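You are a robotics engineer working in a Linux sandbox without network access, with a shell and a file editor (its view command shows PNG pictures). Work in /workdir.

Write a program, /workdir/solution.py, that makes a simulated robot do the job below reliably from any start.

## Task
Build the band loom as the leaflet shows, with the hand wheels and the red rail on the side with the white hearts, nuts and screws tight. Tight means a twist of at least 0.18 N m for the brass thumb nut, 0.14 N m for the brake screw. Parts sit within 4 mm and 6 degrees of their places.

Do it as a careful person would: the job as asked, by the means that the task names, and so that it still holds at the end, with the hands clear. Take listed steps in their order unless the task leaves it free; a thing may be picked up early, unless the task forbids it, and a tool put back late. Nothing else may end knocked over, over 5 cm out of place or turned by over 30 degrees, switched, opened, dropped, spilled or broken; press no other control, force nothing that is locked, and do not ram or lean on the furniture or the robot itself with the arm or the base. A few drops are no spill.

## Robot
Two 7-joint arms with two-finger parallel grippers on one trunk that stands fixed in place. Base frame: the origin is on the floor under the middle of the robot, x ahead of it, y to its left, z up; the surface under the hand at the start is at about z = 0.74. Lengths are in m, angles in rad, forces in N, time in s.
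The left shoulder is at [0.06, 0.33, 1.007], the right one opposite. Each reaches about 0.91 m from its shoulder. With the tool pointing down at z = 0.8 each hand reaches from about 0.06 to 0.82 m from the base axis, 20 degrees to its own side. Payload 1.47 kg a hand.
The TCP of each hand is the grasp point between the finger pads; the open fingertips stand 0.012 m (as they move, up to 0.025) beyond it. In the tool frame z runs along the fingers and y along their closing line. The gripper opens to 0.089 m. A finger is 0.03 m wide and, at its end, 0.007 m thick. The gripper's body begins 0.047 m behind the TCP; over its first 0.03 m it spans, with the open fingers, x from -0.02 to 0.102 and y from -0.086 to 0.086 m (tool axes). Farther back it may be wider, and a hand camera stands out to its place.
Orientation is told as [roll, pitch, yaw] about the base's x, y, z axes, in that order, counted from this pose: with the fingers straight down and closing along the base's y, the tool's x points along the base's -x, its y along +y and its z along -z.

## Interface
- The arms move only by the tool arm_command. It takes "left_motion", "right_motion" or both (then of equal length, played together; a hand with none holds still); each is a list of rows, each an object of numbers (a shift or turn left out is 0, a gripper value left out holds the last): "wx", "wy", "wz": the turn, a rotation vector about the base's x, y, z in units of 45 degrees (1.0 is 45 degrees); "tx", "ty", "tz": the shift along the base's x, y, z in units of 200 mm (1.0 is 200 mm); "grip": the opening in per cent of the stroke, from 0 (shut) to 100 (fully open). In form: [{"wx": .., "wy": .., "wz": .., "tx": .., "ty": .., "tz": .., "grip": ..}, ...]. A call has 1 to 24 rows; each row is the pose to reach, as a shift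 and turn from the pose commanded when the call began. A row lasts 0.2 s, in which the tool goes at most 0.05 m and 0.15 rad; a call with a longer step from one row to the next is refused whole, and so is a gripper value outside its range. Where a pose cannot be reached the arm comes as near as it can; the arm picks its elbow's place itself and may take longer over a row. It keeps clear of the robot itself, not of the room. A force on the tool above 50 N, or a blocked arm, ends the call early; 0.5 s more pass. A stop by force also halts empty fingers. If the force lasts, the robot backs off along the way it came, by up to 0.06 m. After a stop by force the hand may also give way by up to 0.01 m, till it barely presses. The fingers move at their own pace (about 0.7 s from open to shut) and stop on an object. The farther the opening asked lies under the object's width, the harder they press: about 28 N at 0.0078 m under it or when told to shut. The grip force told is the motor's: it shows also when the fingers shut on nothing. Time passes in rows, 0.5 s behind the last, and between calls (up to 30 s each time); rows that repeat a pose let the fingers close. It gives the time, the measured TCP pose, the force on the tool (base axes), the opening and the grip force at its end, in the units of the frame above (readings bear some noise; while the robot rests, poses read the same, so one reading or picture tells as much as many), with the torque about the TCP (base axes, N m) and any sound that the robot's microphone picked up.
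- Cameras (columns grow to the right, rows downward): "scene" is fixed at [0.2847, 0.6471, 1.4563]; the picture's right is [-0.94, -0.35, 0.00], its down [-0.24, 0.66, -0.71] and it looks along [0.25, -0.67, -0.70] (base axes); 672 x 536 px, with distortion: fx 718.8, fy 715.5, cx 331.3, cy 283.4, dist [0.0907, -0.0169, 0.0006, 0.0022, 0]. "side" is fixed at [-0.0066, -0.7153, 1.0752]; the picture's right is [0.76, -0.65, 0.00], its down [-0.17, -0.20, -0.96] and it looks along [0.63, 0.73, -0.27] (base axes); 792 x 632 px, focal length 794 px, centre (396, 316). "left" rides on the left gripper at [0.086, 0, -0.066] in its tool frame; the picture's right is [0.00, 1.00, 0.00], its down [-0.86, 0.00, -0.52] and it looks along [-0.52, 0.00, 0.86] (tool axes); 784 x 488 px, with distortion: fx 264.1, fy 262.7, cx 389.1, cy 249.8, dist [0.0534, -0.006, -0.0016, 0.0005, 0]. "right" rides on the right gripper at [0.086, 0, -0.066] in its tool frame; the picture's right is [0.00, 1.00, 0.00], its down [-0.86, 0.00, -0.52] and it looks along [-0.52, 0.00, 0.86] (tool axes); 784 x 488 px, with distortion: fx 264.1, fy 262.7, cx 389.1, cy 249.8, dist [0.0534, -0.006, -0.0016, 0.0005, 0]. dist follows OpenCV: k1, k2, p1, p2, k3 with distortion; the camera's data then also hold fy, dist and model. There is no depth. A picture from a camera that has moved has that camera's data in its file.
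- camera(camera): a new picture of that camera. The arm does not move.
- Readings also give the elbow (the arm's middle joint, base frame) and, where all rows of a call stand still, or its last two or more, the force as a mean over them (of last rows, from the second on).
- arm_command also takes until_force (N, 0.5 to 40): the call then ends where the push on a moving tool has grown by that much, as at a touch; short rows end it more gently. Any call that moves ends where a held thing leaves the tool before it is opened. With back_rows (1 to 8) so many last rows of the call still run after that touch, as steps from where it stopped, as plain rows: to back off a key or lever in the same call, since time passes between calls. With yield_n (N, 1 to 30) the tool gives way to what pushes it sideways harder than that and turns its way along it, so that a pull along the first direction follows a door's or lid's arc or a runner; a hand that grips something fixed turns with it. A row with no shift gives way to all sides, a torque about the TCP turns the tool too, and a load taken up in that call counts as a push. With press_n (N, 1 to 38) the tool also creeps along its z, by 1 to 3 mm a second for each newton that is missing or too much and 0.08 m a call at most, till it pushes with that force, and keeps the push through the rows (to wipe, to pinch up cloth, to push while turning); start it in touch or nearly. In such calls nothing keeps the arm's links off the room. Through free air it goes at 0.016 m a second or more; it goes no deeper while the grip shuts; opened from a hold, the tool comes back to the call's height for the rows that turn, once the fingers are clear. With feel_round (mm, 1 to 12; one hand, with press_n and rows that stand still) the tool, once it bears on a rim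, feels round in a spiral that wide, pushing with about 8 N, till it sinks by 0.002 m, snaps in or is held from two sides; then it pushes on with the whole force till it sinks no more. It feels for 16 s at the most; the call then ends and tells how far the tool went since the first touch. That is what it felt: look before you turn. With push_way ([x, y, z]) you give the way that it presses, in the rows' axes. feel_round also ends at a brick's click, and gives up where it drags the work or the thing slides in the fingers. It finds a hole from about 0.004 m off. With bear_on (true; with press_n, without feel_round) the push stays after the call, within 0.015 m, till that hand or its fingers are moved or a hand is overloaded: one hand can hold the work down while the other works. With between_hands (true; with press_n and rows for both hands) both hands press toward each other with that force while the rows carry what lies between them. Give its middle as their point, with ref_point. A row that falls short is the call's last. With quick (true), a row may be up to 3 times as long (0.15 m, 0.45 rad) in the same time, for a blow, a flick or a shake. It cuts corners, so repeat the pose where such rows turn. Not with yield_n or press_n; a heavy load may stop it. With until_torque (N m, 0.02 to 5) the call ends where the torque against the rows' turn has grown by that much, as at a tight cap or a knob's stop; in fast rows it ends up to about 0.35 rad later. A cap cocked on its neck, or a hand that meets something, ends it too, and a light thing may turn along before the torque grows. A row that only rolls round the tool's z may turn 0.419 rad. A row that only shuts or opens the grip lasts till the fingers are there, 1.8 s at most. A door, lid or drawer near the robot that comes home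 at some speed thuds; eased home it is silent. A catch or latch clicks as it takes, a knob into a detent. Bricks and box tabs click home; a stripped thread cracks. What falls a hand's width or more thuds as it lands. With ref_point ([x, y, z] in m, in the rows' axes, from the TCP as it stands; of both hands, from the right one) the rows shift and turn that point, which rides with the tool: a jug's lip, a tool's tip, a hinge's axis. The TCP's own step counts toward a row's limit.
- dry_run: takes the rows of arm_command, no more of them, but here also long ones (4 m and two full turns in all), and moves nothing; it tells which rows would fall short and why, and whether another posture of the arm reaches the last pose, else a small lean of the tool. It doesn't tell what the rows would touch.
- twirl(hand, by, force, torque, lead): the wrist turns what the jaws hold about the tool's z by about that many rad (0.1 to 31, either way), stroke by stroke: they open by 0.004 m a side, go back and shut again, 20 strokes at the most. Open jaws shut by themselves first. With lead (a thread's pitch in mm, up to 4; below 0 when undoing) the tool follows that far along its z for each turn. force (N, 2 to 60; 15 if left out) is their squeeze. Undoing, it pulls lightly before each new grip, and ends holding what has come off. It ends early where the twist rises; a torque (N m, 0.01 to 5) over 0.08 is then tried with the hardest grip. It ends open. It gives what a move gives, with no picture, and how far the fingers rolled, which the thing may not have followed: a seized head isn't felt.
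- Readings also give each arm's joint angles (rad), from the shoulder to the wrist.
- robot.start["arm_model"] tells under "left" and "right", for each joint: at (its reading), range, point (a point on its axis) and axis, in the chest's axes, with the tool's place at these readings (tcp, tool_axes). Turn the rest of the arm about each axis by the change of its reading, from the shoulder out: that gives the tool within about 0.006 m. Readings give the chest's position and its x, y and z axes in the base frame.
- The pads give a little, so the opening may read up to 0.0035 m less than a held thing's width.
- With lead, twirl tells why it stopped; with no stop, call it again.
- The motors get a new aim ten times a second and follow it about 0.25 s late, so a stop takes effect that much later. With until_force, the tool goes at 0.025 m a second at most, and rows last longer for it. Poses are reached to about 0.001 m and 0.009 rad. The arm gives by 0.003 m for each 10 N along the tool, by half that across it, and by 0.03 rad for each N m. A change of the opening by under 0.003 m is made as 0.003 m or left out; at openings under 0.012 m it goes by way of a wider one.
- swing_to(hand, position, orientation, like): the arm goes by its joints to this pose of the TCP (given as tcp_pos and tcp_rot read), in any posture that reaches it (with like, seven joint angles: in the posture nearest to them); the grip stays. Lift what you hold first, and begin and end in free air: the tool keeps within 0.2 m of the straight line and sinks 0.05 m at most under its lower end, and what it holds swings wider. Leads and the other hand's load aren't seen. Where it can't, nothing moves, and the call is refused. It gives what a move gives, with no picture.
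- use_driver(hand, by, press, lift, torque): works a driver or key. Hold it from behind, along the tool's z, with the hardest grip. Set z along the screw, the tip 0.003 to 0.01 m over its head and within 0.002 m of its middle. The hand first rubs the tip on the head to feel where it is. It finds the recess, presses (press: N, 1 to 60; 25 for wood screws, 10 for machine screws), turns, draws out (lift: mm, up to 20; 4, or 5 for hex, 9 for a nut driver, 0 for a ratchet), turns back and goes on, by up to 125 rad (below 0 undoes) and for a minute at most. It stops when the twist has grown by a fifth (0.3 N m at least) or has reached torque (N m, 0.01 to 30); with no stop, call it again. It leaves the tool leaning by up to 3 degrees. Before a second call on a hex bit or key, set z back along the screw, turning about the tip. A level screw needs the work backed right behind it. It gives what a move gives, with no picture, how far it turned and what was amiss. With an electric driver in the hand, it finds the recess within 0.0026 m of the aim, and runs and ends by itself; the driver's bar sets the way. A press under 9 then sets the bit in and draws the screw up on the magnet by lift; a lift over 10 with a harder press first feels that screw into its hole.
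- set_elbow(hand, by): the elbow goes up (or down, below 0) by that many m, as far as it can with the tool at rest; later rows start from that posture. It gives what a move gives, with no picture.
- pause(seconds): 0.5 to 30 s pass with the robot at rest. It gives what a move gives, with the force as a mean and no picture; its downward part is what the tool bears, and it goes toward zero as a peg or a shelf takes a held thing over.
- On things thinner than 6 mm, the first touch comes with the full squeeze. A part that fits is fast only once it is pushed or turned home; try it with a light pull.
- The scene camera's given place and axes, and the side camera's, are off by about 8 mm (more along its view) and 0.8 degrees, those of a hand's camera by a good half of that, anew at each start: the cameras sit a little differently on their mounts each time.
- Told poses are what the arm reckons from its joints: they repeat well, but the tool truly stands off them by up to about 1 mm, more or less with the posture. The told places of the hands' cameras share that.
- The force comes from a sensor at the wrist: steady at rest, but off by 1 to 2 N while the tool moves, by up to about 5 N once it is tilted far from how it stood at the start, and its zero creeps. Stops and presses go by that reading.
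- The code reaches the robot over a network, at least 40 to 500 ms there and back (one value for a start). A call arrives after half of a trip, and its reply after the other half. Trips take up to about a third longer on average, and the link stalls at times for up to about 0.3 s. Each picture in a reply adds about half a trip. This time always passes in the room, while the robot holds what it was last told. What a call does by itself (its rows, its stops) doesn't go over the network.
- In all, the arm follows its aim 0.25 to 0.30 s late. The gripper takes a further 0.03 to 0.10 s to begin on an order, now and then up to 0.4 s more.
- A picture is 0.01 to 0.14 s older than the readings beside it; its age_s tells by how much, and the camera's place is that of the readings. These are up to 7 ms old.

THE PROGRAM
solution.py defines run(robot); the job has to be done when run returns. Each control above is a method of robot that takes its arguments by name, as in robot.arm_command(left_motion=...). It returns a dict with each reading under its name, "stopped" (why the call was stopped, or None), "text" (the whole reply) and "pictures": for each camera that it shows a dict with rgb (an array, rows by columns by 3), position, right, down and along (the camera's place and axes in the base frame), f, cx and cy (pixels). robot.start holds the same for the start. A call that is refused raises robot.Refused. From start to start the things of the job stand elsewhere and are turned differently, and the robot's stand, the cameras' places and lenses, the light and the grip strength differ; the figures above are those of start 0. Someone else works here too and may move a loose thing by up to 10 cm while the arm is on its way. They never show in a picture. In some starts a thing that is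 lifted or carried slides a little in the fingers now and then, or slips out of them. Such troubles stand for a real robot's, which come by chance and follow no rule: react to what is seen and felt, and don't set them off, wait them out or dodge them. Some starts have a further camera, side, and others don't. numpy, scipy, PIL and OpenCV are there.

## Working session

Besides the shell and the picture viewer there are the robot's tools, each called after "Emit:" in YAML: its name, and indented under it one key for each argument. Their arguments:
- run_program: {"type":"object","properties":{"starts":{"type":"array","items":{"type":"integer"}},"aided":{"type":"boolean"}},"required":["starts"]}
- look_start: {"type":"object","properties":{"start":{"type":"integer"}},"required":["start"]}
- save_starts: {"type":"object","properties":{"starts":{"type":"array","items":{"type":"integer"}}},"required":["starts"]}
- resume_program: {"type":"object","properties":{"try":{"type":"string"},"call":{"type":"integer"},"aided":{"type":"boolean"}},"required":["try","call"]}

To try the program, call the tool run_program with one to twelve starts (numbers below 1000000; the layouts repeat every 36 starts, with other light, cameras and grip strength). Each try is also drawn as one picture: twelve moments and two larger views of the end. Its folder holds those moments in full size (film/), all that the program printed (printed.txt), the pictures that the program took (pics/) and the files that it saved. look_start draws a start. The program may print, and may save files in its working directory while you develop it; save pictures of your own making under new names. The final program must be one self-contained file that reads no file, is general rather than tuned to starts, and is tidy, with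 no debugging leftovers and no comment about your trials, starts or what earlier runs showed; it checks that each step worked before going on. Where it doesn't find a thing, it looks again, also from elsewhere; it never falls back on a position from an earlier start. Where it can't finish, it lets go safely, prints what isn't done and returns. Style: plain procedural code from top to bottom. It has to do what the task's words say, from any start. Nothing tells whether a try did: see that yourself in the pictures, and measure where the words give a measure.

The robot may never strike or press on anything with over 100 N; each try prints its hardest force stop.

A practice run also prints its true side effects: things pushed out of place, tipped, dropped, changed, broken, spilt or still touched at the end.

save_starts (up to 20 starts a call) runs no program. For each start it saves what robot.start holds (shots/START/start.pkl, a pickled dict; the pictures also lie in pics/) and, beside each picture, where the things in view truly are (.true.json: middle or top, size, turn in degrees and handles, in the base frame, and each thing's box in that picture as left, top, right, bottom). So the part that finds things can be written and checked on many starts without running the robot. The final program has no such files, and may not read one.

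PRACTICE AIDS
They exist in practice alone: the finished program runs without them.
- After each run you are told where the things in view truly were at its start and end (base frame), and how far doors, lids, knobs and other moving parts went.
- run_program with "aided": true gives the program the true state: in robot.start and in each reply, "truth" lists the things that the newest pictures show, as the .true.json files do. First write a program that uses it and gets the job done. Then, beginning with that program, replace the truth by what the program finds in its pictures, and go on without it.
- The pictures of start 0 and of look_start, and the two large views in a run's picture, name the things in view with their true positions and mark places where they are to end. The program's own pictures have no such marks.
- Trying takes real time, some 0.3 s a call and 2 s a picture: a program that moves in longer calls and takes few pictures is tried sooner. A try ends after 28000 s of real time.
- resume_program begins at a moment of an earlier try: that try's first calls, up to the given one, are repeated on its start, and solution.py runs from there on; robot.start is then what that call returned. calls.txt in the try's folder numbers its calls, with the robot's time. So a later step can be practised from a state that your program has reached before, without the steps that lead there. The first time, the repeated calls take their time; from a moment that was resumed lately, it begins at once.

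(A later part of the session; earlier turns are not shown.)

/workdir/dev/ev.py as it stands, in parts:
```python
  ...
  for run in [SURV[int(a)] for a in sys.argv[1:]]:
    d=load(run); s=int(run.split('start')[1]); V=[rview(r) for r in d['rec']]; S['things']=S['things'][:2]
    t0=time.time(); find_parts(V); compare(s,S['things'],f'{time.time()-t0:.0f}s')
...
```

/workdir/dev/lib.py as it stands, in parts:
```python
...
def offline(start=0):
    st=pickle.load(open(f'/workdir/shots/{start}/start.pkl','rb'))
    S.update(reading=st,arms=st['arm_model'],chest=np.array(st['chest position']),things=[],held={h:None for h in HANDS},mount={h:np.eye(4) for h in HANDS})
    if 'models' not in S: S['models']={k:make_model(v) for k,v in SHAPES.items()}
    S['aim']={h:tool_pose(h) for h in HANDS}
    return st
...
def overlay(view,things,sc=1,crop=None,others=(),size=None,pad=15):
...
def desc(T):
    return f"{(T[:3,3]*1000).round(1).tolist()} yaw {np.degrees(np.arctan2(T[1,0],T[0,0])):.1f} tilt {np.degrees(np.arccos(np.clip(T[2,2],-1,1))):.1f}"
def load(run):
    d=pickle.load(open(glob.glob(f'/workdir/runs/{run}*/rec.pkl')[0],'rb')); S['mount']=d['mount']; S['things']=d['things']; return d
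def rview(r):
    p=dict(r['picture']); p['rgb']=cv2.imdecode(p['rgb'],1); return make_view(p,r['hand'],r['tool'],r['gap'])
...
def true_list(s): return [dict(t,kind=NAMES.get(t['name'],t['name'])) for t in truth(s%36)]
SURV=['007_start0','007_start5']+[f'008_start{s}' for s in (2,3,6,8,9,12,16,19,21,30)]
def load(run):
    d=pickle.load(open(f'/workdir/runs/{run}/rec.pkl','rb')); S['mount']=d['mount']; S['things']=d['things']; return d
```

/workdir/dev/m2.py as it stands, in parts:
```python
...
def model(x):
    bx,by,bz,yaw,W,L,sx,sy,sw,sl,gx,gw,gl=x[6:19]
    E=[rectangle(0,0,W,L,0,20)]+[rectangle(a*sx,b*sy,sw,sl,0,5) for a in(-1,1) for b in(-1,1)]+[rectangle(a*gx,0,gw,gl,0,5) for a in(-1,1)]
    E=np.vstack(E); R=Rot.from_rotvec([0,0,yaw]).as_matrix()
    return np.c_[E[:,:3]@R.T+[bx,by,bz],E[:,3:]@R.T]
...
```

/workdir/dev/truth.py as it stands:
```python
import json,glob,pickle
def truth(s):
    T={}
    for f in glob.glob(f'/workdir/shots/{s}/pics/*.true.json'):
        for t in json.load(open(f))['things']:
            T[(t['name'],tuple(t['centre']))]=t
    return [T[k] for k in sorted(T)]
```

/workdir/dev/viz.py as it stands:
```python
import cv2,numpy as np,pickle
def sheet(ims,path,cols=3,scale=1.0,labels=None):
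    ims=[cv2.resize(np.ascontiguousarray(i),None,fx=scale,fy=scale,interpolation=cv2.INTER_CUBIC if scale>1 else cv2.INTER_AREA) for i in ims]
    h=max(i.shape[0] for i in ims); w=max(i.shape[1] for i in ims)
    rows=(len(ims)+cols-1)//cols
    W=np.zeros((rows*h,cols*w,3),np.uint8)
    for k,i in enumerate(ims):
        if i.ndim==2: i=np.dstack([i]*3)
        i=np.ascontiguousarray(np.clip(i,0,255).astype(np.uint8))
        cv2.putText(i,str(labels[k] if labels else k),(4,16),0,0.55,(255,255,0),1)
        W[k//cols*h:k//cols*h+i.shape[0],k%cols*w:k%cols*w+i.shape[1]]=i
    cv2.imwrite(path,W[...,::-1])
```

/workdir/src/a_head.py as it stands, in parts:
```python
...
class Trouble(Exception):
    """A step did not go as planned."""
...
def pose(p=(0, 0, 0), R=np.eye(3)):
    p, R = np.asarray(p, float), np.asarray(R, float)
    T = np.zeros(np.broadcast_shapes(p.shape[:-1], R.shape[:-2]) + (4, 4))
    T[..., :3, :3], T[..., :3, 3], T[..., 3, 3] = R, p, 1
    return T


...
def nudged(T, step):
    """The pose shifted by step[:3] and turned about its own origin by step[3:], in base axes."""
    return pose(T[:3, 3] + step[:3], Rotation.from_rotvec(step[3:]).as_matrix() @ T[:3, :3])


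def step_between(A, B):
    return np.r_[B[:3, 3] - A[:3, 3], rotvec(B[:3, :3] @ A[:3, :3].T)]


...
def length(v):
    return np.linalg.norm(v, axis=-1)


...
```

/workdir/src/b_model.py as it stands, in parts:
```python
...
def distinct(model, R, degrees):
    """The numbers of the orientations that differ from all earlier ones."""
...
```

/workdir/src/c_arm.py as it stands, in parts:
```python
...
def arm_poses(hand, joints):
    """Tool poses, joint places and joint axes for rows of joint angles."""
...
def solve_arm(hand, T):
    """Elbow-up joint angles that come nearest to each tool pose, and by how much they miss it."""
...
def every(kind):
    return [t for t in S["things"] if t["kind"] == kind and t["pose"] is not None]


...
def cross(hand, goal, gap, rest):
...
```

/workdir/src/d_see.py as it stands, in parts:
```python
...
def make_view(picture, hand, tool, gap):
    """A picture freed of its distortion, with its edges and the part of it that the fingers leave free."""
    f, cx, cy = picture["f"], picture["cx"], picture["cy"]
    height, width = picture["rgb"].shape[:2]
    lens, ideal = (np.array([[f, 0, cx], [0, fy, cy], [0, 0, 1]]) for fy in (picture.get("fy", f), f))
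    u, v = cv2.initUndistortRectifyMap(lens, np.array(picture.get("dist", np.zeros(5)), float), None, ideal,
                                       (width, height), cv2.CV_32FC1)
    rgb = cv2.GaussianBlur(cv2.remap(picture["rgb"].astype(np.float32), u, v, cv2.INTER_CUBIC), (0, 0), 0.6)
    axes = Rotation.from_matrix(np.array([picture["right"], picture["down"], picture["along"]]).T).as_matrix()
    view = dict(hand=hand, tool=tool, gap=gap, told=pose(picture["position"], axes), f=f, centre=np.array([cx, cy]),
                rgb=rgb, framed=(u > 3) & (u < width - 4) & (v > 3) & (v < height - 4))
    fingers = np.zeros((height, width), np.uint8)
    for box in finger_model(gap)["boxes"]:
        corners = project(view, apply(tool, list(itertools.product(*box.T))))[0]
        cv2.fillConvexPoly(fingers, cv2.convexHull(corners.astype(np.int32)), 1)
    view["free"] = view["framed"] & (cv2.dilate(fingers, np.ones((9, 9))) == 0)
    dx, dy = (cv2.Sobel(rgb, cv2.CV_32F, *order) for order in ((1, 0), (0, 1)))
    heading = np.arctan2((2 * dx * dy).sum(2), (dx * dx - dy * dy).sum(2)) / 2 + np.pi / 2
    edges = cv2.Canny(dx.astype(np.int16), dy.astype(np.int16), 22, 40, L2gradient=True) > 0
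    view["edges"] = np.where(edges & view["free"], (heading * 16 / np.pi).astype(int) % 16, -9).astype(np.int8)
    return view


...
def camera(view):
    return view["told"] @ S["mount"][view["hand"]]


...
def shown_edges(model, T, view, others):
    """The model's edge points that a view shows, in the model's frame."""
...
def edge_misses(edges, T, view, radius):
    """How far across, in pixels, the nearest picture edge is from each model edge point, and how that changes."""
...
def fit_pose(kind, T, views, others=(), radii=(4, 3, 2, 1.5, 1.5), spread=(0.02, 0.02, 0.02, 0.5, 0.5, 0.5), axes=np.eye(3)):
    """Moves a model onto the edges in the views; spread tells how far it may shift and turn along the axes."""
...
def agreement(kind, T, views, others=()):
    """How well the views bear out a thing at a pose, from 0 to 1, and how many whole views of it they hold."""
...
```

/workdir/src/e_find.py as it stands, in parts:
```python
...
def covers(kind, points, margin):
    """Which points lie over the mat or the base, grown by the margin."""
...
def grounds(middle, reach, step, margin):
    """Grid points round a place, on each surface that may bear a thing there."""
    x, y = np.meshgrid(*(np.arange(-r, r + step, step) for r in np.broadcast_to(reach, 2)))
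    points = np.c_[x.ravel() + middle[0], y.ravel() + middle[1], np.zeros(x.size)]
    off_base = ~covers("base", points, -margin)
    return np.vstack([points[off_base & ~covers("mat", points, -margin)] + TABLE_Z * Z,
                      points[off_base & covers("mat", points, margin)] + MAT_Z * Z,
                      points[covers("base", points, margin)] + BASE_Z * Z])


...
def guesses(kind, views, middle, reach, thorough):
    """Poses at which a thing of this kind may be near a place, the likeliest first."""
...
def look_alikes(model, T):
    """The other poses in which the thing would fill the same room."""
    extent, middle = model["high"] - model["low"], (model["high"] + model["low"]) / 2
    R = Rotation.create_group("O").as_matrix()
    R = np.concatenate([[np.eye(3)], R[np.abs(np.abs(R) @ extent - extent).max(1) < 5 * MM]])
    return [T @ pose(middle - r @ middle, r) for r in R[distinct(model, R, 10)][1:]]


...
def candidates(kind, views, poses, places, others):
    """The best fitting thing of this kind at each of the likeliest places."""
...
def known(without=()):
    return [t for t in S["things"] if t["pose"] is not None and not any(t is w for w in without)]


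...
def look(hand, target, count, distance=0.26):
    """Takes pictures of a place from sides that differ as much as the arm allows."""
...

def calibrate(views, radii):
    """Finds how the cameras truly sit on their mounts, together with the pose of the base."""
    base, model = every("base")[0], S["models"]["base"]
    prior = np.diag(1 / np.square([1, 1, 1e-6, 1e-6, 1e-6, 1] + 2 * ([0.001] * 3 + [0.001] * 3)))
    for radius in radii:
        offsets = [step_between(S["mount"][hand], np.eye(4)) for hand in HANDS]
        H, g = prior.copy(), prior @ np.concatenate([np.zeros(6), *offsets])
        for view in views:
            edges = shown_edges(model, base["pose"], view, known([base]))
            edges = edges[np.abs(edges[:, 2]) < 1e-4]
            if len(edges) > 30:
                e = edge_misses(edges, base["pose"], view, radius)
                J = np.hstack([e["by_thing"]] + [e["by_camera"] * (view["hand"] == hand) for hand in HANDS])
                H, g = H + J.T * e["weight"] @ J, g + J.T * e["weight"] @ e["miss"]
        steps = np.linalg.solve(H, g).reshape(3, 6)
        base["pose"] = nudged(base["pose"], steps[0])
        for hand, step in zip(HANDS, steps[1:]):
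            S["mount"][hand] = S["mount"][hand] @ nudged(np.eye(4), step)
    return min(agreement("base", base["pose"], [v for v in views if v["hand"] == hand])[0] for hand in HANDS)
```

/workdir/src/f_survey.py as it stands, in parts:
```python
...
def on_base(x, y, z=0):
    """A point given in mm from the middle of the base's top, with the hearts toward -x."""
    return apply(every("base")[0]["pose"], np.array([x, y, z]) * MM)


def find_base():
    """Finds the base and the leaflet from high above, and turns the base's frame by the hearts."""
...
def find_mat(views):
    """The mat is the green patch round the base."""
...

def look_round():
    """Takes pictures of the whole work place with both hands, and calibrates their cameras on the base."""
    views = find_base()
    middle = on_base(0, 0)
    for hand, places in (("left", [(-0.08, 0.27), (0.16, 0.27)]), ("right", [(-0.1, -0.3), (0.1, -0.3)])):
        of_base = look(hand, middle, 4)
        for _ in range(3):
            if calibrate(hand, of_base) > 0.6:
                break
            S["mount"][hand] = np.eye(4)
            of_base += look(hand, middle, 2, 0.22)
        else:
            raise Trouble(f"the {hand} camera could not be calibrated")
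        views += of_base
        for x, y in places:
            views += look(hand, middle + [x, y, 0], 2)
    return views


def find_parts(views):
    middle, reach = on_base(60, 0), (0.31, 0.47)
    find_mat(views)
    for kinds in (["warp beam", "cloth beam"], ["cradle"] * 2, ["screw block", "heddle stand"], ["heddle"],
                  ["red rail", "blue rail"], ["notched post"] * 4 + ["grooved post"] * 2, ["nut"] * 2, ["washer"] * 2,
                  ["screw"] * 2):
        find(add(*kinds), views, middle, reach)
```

```bash
cd /workdir && python3 - <<'EOF'
import re
def sub(f,a,b,n=1):
    s=open(f).read(); assert s.count(a)>=1,(f,a); open(f,'w').write(s.replace(a,b) if n==0 else s.replace(a,b,n))
sub('src/d_see.py','''rgb=rgb, framed=''','''trim=np.eye(4), rgb=rgb, framed=''')
sub('src/d_see.py','''return view["told"] @ S["mount"][view["hand"]]''','''return view["told"] @ S["mount"][view["hand"]] @ view["trim"]''')
sub('src/e_find.py','''    off_base = ~covers("base", points, -margin)
''','''    if not every("mat"):
        return points + MAT_Z * Z
    off_base = ~covers("base", points, -margin)
''')
s=open('src/e_find.py').read()
i=s.index('def calibrate')
s=s[:i]+'''def base_misses(view, radius):
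    """How the edges of the base's top miss those in a view, if enough of them show."""
    base = every("base")[0]
    edges = shown_edges(S["models"]["base"], base["pose"], view, known([base]))
    edges = edges[np.abs(edges[:, 2]) < 1e-4]
    return edge_misses(edges, base["pose"], view, radius) if len(edges) > 30 else None


def calibrate(views, radii):
    """Finds how the cameras truly sit on their mounts, together with the pose of the base."""
    base = every("base")[0]
    prior = np.diag(1 / np.square([1, 1, 1e-6, 1e-6, 1e-6, 1] + [0.001] * 12))
    for radius in radii:
        offsets = [step_between(S["mount"][hand], np.eye(4)) for hand in HANDS]
        H, g = prior.copy(), prior @ np.concatenate([np.zeros(6), *offsets])
        for view in views:
            e = base_misses(view, radius)
            if e:
                J = np.hstack([e["by_thing"]] + [e["by_camera"] * (view["hand"] == hand) for hand in HANDS])
                H, g = H + J.T * e["weight"] @ J, g + J.T * e["weight"] @ e["miss"]
        steps = np.linalg.solve(H, g).reshape(3, 6)
        base["pose"] = nudged(base["pose"], steps[0])
        for hand, step in zip(HANDS, steps[1:]):
            S["mount"][hand] = S["mount"][hand] @ nudged(np.eye(4), step)


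def trimmed(view):
    """Takes out of a view what the arm misreckons in that posture, as far as the base shows it."""
    prior = np.diag(1 / np.square([0.6 * MM] * 3 + [0.0015] * 3))
    for radius in (4, 3, 2, 1.5):
        e = base_misses(view, radius)
        if e:
            weighted = e["by_camera"].T * e["weight"]
            view["trim"] = view["trim"] @ nudged(np.eye(4), np.linalg.solve(
                prior + weighted @ e["by_camera"], prior @ step_between(view["trim"], np.eye(4)) + weighted @ e["miss"]))
    return view
'''
open('src/e_find.py','w').write(s)
sub('src/e_find.py','''    return [T @ pose(middle - r @ middle, r) for r in R[distinct(model, R, 10)][1:]]''',
'''    return [T @ pose(middle - r @ middle, r) for r in R[distinct(model, R, 10)][1:] if len(model["rests"]) > 1 or r[2, 2] > 0.5]''')
s=open('src/f_survey.py').read()
i=s.index('def look_round'); j=s.index('def find_parts')
s=s[:i]+'''def look_round():
    """Takes pictures of the whole work place with both hands, and calibrates their cameras on the base."""
    views = find_base()
    base, leaflet = S["things"]
    middle = on_base(0, 0)
    for hand, places in (("left", [(-0.08, 0.27), (0.16, 0.27)]), ("right", [(-0.1, -0.3), (0.1, -0.3)])):
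        views += look(hand, middle, 4)
        for x, y in places:
            views += look(hand, middle + [x, y, 0], 2)
    calibrate(views, (14, 12, 10, 8, 6, 4, 3, 3, 2, 2, 1.5))
    views = [trimmed(view) for view in views]
    for hand in HANDS:
        if agreement("base", base["pose"], [view for view in views if view["hand"] == hand])[0] < 0.5:
            raise Trouble(f"the {hand} camera could not be calibrated")
    leaflet["pose"] = fit_pose("leaflet", leaflet["pose"], views, known([leaflet]), (8, 6, 4, 3))
    return views


'''+s[j:]
open('src/f_survey.py','w').write(s)
sub('dev/ev.py',"V=[rview(r) for r in d['rec']]; S['things']=S['things'][:2]","S['things']=S['things'][:2]; V=[trimmed(rview(r)) for r in d['rec']]")
EOF
cd dev; export OMP_NUM_THREADS=1; (python3 ev.py 0 1 2 3 4 5 > /tmp/e1.txt 2>&1 & python3 ev.py 6 7 8 9 10 11 > /tmp/e2.txt 2>&1; wait); cat /tmp/e1.txt /tmp/e2.txt
```

```text
0 42s warp57 clot57 crad54 scre68 hedd42 red 52 blue56 notc55 groo60 nut54 scre56 
     warp beam d17.0 tilt 90/90 dy0 m0.57 at [0.512, -0.245, 0.77] 
     MISSING cradle 
     heddle stand [  16. -384.  -13.] [526.8, -406.2, 756.9] yaw 89.8 tilt 0.0 
     MISSING heddle 
     red rail d3.1 tilt 177/0 dy-1 m0.52 at [0.365, -0.02, 0.757] 
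     blue rail d5.1 tilt 179/0 dy0 m0.56 at [0.631, 0.026, 0.757] 
     notched post d3.5 tilt 0/0 dy-0 m0.66 at [0.54, 0.27, 0.782] 
     notched post d3.8 tilt 0/0 dy0 m0.61 at [0.657, 0.195, 0.782] 
     notched post d3.9 tilt 0/0 dy0 m0.55 at [0.654, 0.354, 0.782] 
     grooved post d3.2 tilt 0/0 dy0 m0.65 at [0.524, 0.328, 0.782] 
     grooved post d3.9 tilt 0/0 dy0 m0.60 at [0.722, 0.253, 0.774] 
     nut d3.6 tilt 3/0 dy0 m0.54 at [0.348, 0.255, 0.755] 
     MISSING washer 
     MISSING washer 
     screw2 [329.5, -393.7, 751.6] yaw -119.4 tilt 63.9 m0.56
5 46s crad47 scre70 hedd50 hedd50 red 58 blue73 notc53 groo62 nut44 scre46 
     MISSING warp beam 
     MISSING cloth beam 
     MISSING cradle 
     heddle d3.9 tilt 0/0 dy-2 m0.50 at [0.71, -0.255, 0.796] 
     red rail d4.2 tilt 179/0 dy-1 m0.58 at [0.515, 0.185, 0.757] 
     MISSING washer 
     MISSING washer 
     screw2 [486.3, -241.9, 760.5] yaw -163.2 tilt 90.0 m0.63
2 41s warp55 clot62 scre74 red 76 blue53 notc65 groo65 nut61 scre59 
     MISSING cradle 
     MISSING cradle 
     MISSING heddle stand 
     MISSING heddle 
     blue rail d3.2 tilt 177/0 dy1 m0.53 at [0.542, 0.08, 0.757] 
     nut d1.8 tilt 4/0 dy0 m0.61 at [0.314, 0.445, 0.755] 
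     MISSING washer 
     MISSING washer 
     screw2 [237.4, -201.1, 760.4] yaw -139.0 tilt 90.0 m0.59 
     MISSING screw
3 43s clot56 crad54 scre66 hedd45 red 53 blue72 notc52 groo57 nut56 wash75 scre54 
     MISSING warp beam 
     MISSING cradle 
     MISSING heddle 
     red rail d3.8 tilt 174/0 dy-0 m0.53 at [0.415, 0.03, 0.757] 
     MISSING washer 
     screw2 [541.0, -318.9, 760.5] yaw -169.8 tilt 90.0 m0.57
6 43s warp43 clot61 crad60 scre72 hedd52 red 62 blue63 notc57 groo64 nut64 scre47 
     warp beam d3.1 tilt 90/90 dy0 m0.43 at [0.462, -0.095, 0.77] 
     MISSING cradle 
     MISSING heddle 
     red rail d3.6 tilt 5/0 dy-1 m0.62 at [0.315, 0.13, 0.757] 
     blue rail d4.3 tilt 4/0 dy-1 m0.63 at [0.598, 0.03, 0.757] 
     MISSING nut 
     MISSING washer 
     MISSING washer 
     screw2 [589.9, -255.2, 760.6] yaw 105.8 tilt 90.0 m0.50
8 45s clot59 crad56 scre74 red 52 blue48 notc59 groo67 nut43 wash62 scre51 
     MISSING warp beam 
     MISSING cradle 
     MISSING heddle stand 
     MISSING heddle 
     red rail d1.5 tilt 7/0 dy-1 m0.52 at [0.415, -0.02, 0.757] 
     blue rail d3.7 tilt 178/0 dy-2 m0.48 at [0.692, -0.02, 0.757] 
     MISSING nut 
     MISSING washer 
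     screw2 [392.4, -402.0, 760.5] yaw 80.0 tilt 90.0 m0.51
9 41s clot59 scre71 hedd44 hedd48 red 79 blue60 notc64 groo61 nut61 wash76 scre55 
     MISSING warp beam 
     MISSING cradle 
     MISSING cradle 
     heddle stand [246. 405. -21.] [756.5, 434.8, 749.0] yaw 93.6 tilt 0.0 
     heddle d3.2 tilt 0/0 dy-0 m0.48 at [0.56, -0.355, 0.796] 
     blue rail d3.6 tilt 177/0 dy0 m0.60 at [0.642, 0.03, 0.757] 
     notched post d583.8 tilt 90/90 dy0 m0.64 at [0.719, 0.211, 0.756] 
     nut d1.7 tilt 4/0 dy0 m0.61 at [0.423, 0.386, 0.755] 
     screw2 [371.1, -331.7, 759.4] yaw 139.7 tilt 90.3 m0.60
12 47s clot51 crad47 scre75 hedd45 red 73 blue55 notc62 groo76 nut59 wash82 scre61 
     MISSING warp beam 
     MISSING cradle 
     MISSING heddle stand 
     heddle d3.3 tilt 0/0 dy-0 m0.45 at [0.56, -0.355, 0.796] 
     blue rail d2.7 tilt 11/0 dy0 m0.55 at [0.642, 0.03, 0.757] 
     notched post d438.5 tilt 90/0 dy9 m0.62 at [0.694, 0.052, 0.774] 
     MISSING grooved post 
     MISSING nut 
     MISSING washer 
     screw2 [337.4, -247.5, 760.5] yaw 114.0 tilt 90.0 m0.63
16 45s crad47 scre71 hedd45 red 51 blue50 notc62 groo72 nut53 wash79 scre55 
     MISSING warp beam 
     MISSING cloth beam 
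     MISSING cradle 
     MISSING heddle stand 
     heddle d3.3 tilt 0/0 dy-0 m0.45 at [0.66, -0.455, 0.796] 
     red rail d3.5 tilt 172/0 dy-0 m0.51 at [0.465, -0.07, 0.757] 
     blue rail d3.9 tilt 178/0 dy-0 m0.50 at [0.748, -0.224, 0.757] 
     nut d1.5 tilt 19/15 dy0 m0.53 at [0.587, 0.364, 0.749] 
     screw2 [456.3, -434.2, 760.5] yaw 147.3 tilt 90.0 m0.59 
     screw2 [431.2, -362.0, 759.1] yaw -23.4 tilt 89.1 m0.55
19 41s warp71 clot62 crad59 scre75 hedd56 red 54 blue51 notc60 groo72 nut44 wash48 scre56 
     MISSING cradle 
     MISSING heddle 
     red rail d3.4 tilt 13/0 dy0 m0.54 at [0.415, 0.13, 0.757] 
     blue rail d3.9 tilt 13/0 dy-0 m0.51 at [0.692, 0.13, 0.757] 
     nut d2.1 tilt 19/13 dy0 m0.44 at [0.675, 0.566, 0.748] 
     washer d840.4 tilt 90/0 dy0 m0.48 at [0.603, 0.529, 0.752] 
     MISSING washer 
     MISSING screw
21 45s warp58 clot51 crad55 scre65 hedd48 hedd47 red 80 blue81 notc62 groo71 nut61 wash72 scre53 
     warp beam d15.3 tilt 90/90 dy0 m0.58 at [0.462, -0.195, 0.77] 
     MISSING cradle 
     heddle stand [  16. -384.  -13.] [475.3, -354.8, 757.0] yaw 89.9 tilt 0.0 
     heddle d3.1 tilt 0/0 dy1 m0.47 at [0.51, -0.355, 0.796] 
     screw2 [284.1, -240.7, 760.5] yaw 49.5 tilt 90.0 m0.53 
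     MISSING screw
30 42s clot56 crad58 scre77 red 78 blue60 notc63 groo73 nut62 wash78 scre51 
     MISSING warp beam 
     MISSING cradle 
     MISSING heddle stand 
     MISSING heddle 
     MISSING washer 
     screw2 [295.8, -258.8, 760.6] yaw 178.2 tilt 90.0 m0.55
```

```bash
cd /workdir/dev; cat > v1.py <<'EOF'
from lib import *
offline()
run=SURV[int(sys.argv[1])]; d=load(run); S['things']=S['things'][:2]; V=[trimmed(rview(r)) for r in d['rec']]
S['things']=pickle.load(open(f'/workdir/runs/{run}/found.pkl','rb'))
ids=[int(a) for a in sys.argv[2:]] or range(len(V))
if len(ids)>6: sheet([overlay(V[i],[]) for i in ids],'/workdir/pics/a.png',cols=5,scale=0.5,labels=list(ids))
else: sheet([overlay(V[i],known(),sc=1.3,others=known()) for i in ids],'/workdir/pics/a.png',cols=2,labels=list(ids))
EOF
python3 v1.py 0
```

```text
(no output)
```

View /workdir/pics/a.png

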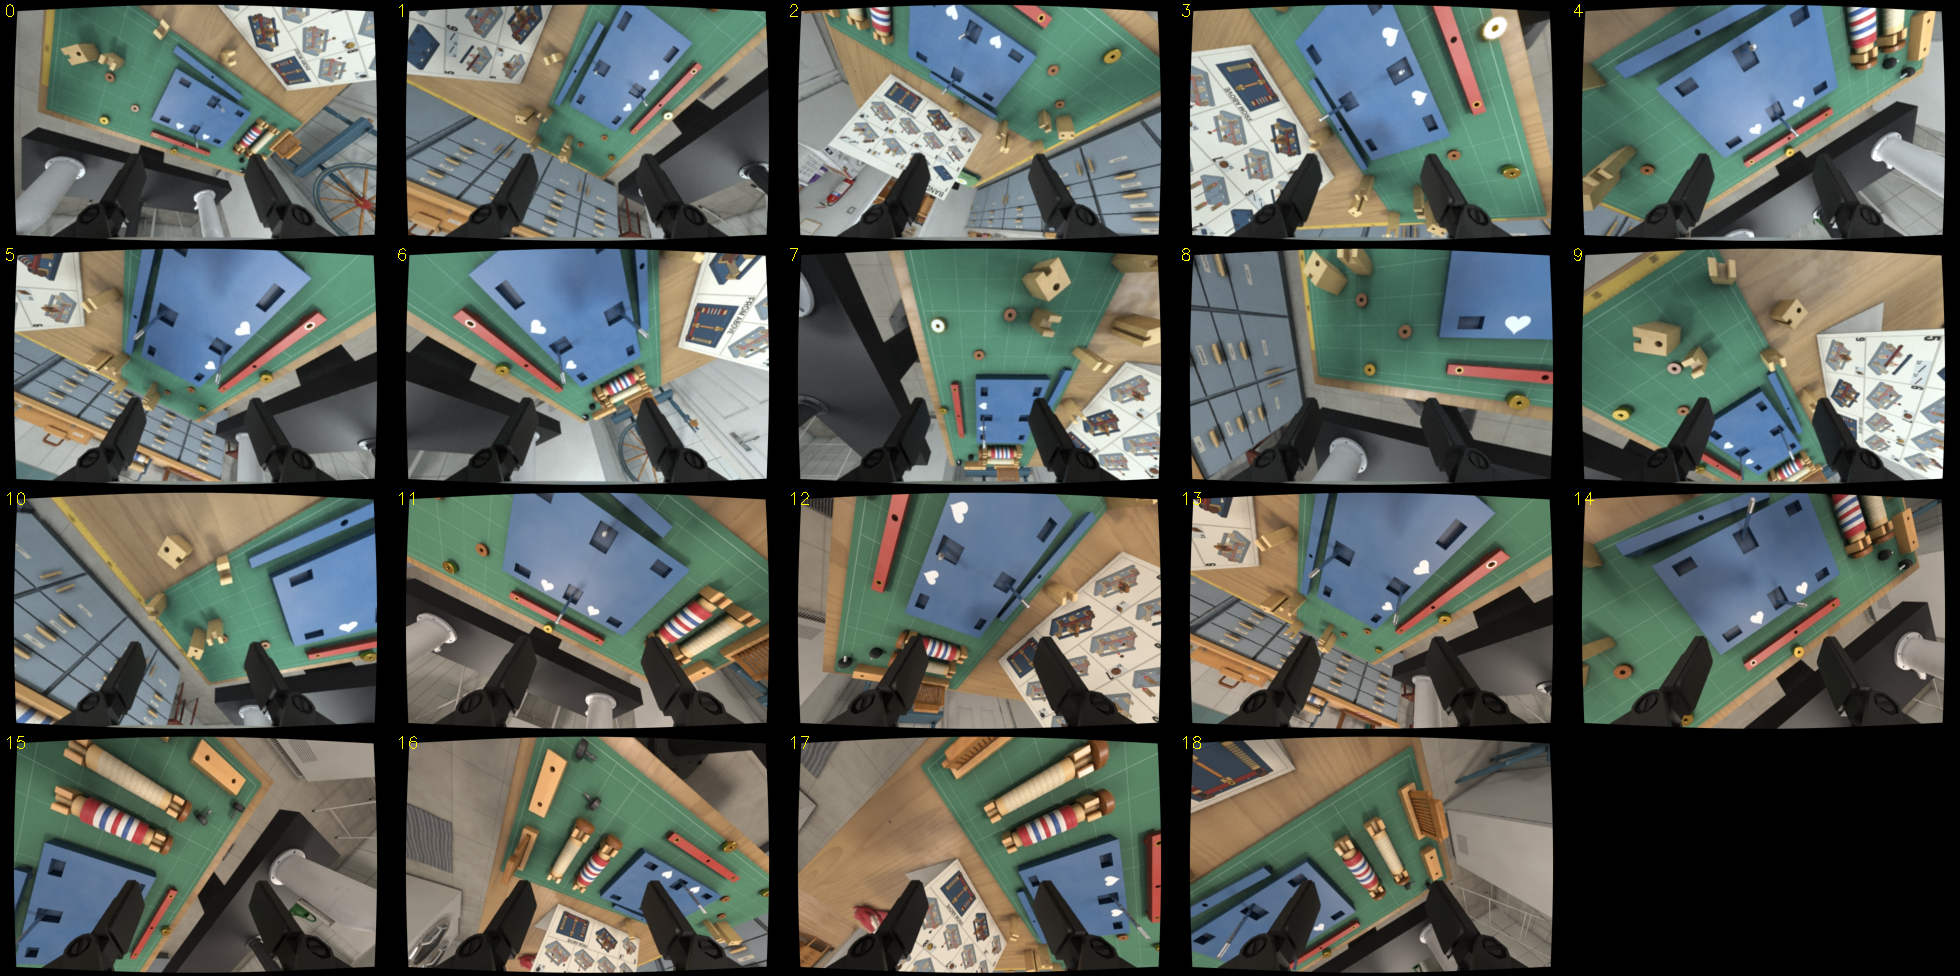

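```bash
cd /workdir/dev; cat > v2.py <<'EOF'
from lib import *
offline()
run=SURV[int(sys.argv[1])]; s=int(run.split('start')[1]); d=load(run); S['things']=S['things'][:2]; V=[trimmed(rview(r)) for r in d['rec']]
find_mat(V); print(desc(S['things'][0]['pose']),desc(S['things'][2]['pose']))
T=true_list(s); B=S['things'][0]['pose']
T+=[dict(kind='cradle',centre=on_base(10,y,-4)) for y in(-225,-295)]+[dict(kind='heddle stand',centre=on_base(50,-385,-13))]
for kind in sys.argv[2:]:
    t0=time.time(); G=guesses(kind,V,on_base(60,0),(.31,.47),False); print(kind,len(G),round(time.time()-t0,1))
    for t in T:
        if t['kind']!=kind: continue
        dd=length(G[:,:3,3]-t['centre']); k=np.flatnonzero(dd<.012)
        print('  true',t['centre'],t.get('tilt'),t.get('yaw'),'ranks',k[:5],[desc(G[i]) for i in k[:1]])
    for c in candidates(kind,V,G,5,known()): print('  cand',desc(c['pose']),round(c['merit'],2))
EOF
OMP_NUM_THREADS=1 python3 v2.py 0 washer "warp beam" cradle heddle "red rail" "heddle stand"
```

```text
[511.8, -21.7, 770.0] yaw -0.2 tilt 0.0 [492.1, -22.5, 748.0] yaw -0.2 tilt 0.0
washer 62 1.7
  true [0.428, 0.187, 0.752] 0 14.0 ranks [0 1 4 5 7] ['[429.3, 185.7, 752.0] yaw 0.0 tilt 0.0']
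  true [0.487, 0.274, 0.752] 0 171.0 ranks [ 2  3  6  8 10] ['[489.3, 270.7, 752.0] yaw 0.0 tilt 0.0']
  cand [430.2, 185.8, 749.7] yaw -0.2 tilt 0.7 0.8
  cand [489.4, 272.7, 749.8] yaw 10.0 tilt 1.3 0.67
  cand [430.3, -323.3, 759.6] yaw -98.5 tilt 90.0 0.32
  cand [562.2, -449.5, 754.8] yaw 85.9 tilt 21.0 0.27
  cand [545.2, -447.7, 755.5] yaw 104.6 tilt 19.8 0.37
warp beam 12203 1.9
  true [0.512, -0.245, 0.77] 90 -90.0 ranks [0 1 3 4 6] ['[517.8, -251.8, 768.0] yaw 173.3 tilt 90.0']
  cand [521.0, -246.8, 768.0] yaw -90.2 tilt 90.0 0.57
  cand [444.0, -315.3, 768.0] yaw 175.5 tilt 90.0 0.17
  cand [829.0, 140.6, 760.0] yaw -77.4 tilt 90.0 0.16
  cand [795.1, 60.6, 760.0] yaw 170.6 tilt 90.0 0.19
  cand [565.1, -300.0, 768.0] yaw -151.3 tilt 90.0 0.14
cradle 1319 0.8
  true [ 0.5212 -0.2467  0.766 ] None None ranks [] []
  true [ 0.521  -0.3167  0.766 ] None None ranks [0 1 2 3 4] ['[517.8, -315.8, 766.0] yaw 0.0 tilt 0.0']
  cand [520.7, -316.6, 765.9] yaw -0.2 tilt 0.0 0.47
  cand [587.4, -379.0, 766.0] yaw 93.8 tilt 0.0 0.29
  cand [445.6, -323.2, 766.0] yaw 92.2 tilt 0.0 0.17
  cand [550.3, -379.5, 766.0] yaw 64.6 tilt 0.0 0.2
  cand [659.1, -237.8, 766.0] yaw 7.5 tilt 0.0 0.23
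heddle 2571 1.0
  true [0.56, -0.405, 0.796] 0 -90.0 ranks [0 1 2 3 4] ['[557.8, -403.8, 793.0] yaw 81.0 tilt 0.0']
  cand [561.0, -403.7, 793.0] yaw 80.7 tilt 0.0 0.36
  cand [548.8, -434.7, 753.8] yaw -97.6 tilt 90.0 0.26
  cand [557.2, -434.7, 793.0] yaw 72.1 tilt 0.0 0.2
  cand [559.3, -474.5, 745.8] yaw -76.0 tilt 90.0 0.29
  cand [722.9, 362.8, 745.8] yaw -139.2 tilt 90.0 0.29
red rail 338 0.6
  true [0.365, -0.02, 0.757] 0 -90.0 ranks [0 1 2 3 4] ['[365.8, -19.8, 757.0] yaw 87.7 tilt 0.0']
  cand [365.9, -20.9, 759.9] yaw -91.0 tilt 176.6 0.52
  cand [373.8, -84.7, 757.0] yaw -90.1 tilt 90.0 0.2
heddle stand 3580 0.7
  true [ 0.5608 -0.4068  0.757 ] None None ranks [1 4 6 7 8] ['[557.8, -403.8, 757.0] yaw 85.3 tilt 0.0']
  cand [404.1, -410.9, 758.4] yaw 94.9 tilt 5.0 0.38
  cand [540.5, -315.7, 757.0] yaw 87.9 tilt 0.0 0.32
  cand [501.6, -315.9, 757.0] yaw 92.5 tilt 0.0 0.32
  cand [446.6, -275.6, 757.0] yaw -0.1 tilt 0.0 0.23
  cand [561.0, -452.6, 749.0] yaw 94.1 tilt 0.0 0.28
```

```bash
cd /workdir/dev; cat > t10.py <<'EOF'
from lib import *
offline()
def cal2(views,radii,sq,free_z=False):
    base=every('base')[0]
    prior=np.diag(1/np.square([1,1,1 if free_z else 1e-6,1e-6,1e-6,1]+[0.001]*12+[sq]*14)); x=np.zeros(32)
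    for v in views:
        q=solve_arm(v['hand'],v['tool'][None])[0]; _,pl,ax=arm_poses(v['hand'],q); R=v['told'][:3,:3]
        v['J']=np.c_[np.cross(ax[0],v['told'][:3,3]-pl[0])@R,ax[0]@R].T
    for radius in radii:
        x[6:18]=-np.concatenate([step_between(S['mount'][h],np.eye(4)) for h in HANDS]); x[:6]=0
        H,g=prior.copy(),-prior@x
        for v in views:
            e=base_misses(v,radius)
            if e:
                J=np.hstack([e['by_thing']]+[e['by_camera']*(v['hand']==h) for h in HANDS]+[e['by_camera']@v['J']*(v['hand']==h) for h in HANDS])
                H,g=H+J.T*e['weight']@J,g+J.T*e['weight']@e['miss']
        st=np.linalg.solve(H,g); x+=st
        base['pose']=nudged(base['pose'],st[:6])
        for k,h in enumerate(HANDS): S['mount'][h]=S['mount'][h]@nudged(np.eye(4),st[6+6*k:12+6*k])
        for v in views: k=HANDS.index(v['hand']); v['trim']=nudged(np.eye(4),v['J']@x[18+7*k:25+7*k])
    return x[18:]
for run in [SURV[int(a)] for a in sys.argv[1:]]:
    d=load(run); s=int(run.split('start')[1]); V=[rview(r) for r in d['rec']]; S['things']=S['things'][:2]
    S['chest']=np.array(pickle.load(open(f'/workdir/shots/{s}/start.pkl','rb'))['chest position'])
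    w=[t for t in true_list(s) if t['kind']=='warp beam'][0]; B=pose([w['centre'][0]-.002,w['centre'][1]+.225,.77])
    def rep(tag):
        st=step_between(B,S['things'][0]['pose'])
        print(s,tag,(st[:3]*1000).round(1),np.degrees(st[5]).round(2),*[(step_between(np.eye(4),S['mount'][h])*1000).round(1) for h in HANDS],'\n    ',[int(100*agreement('base',S['things'][0]['pose'],[v])[0]) for v in V])
    rep('old')
    dq=cal2(V,(8,6,4,4,3,3,2,2,1.5),0.0003); rep('new'); print('    ',(dq*1000).round(1))
EOF
OMP_NUM_THREADS=1 python3 t10.py 0 3 5 11
```

```text
0 old [ 1.8 -1.7  0. ] -0.16 [-0.4 -2.3 -2.7  3.7 -2.8  0.1] [-1.6  2.3  4.1 -2.7 -6.2  0.3] 
     [72, 83, 77, 78, 75, 75, 70, 75, 94, 70, 85, 20, 5, 60, 85, 88, 34, 53, 53]
0 new [ 0.7 -0.8  0. ] -0.13 [-0.3 -1.4 -3.4  4.6 -3.3 -0.7] [-1.5  3.8  4.5 -4.2 -3.1 -2.1] 
     [72, 81, 82, 80, 80, 79, 79, 80, 95, 73, 89, 78, 86, 83, 76, 92, 84, 86, 85]
     [ 0.1  0.9  0.2  1.4 -0.3  0.8 -0.1 -1.1  0.4 -0.7 -0.3 -0.8 -1.2 -0. ]
3 old [ 0.4 -0.9  0. ] -0.03 [ 2.6  4.1  3.1 -3.6 -1.1  7.4] [ 4.8  0.3  6.1 -1.1 -2.4 15. ] 
     [70, 80, 62, 82, 77, 38, 80, 76, 58, 71, 88, 70, 52, 61, 49, 77, 22, 68, 74]
3 new [-0.3 -0.4  0. ] 0.04 [ 2.3  4.7  2.3 -3.1 -0.4  6. ] [ 4.7  0.8  6.3 -0.5 -2.1 12.9] 
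     [77, 81, 82, 82, 82, 79, 78, 81, 82, 76, 90, 76, 79, 63, 51, 77, 23, 72, 67]
     [ 0.3  1.3 -0.   1.3 -0.4  0.3 -0.5  0.1 -0.3 -0.  -0.3 -0.2  0.5  1.1]
8 old [ 0.9 -0.3  0. ] -0.18 [ 2.9 -1.9 -8.5 -4.6  3.2 -0.5] [ 0.8 -1.3  0.8 -1.6 -1.8  4. ] 
     [75, 86, 83, 85, 86, 66, 87, 85, 83, 80, 80, 32, 23, 68, 83, 68, 70, 70, 71]
8 new [ 0.  -0.5  0. ] -0.11 [ 2.9 -1.7 -8.8 -4.4  3.1 -1.4] [ 2.3  0.3  1.2  2.7 -1.3  1.4] 
     [80, 86, 86, 84, 86, 82, 83, 87, 82, 86, 86, 83, 84, 81, 79, 87, 86, 84, 86]
     [ 0.4  0.1  0.5  0.7  0.5  0.7  0.2 -0.3  0.4 -0.1 -0.7  0.7 -1.8  0.2]
30 old [-0.6 -0.7  0. ] 0.11 [-1.4 -1.8 -3.7 -3.1  3.6 -2. ] [  0.7   2.5  -0.9   9.2  -0.8 -10.3] 
     [86, 79, 78, 82, 73, 82, 66, 85, 81, 75, 84, 46, 42, 44, 34, 65, 66, 77, 71]
30 new [-0.1 -0.5  0. ] 0.08 [-1.3 -1.9 -3.9 -3.6  3.2 -1.4] [ 0.8  2.5 -1.4  8.9 -2.7 -6. ] 
     [84, 78, 81, 84, 77, 84, 77, 87, 78, 76, 86, 86, 83, 84, 83, 79, 62, 77, 84]
     [-0.7  0.4 -0.2 -0.3 -0.4 -0.8  0.3  0.8  0.6  0.9  0.9 -0.4  0.2 -0.3]
```

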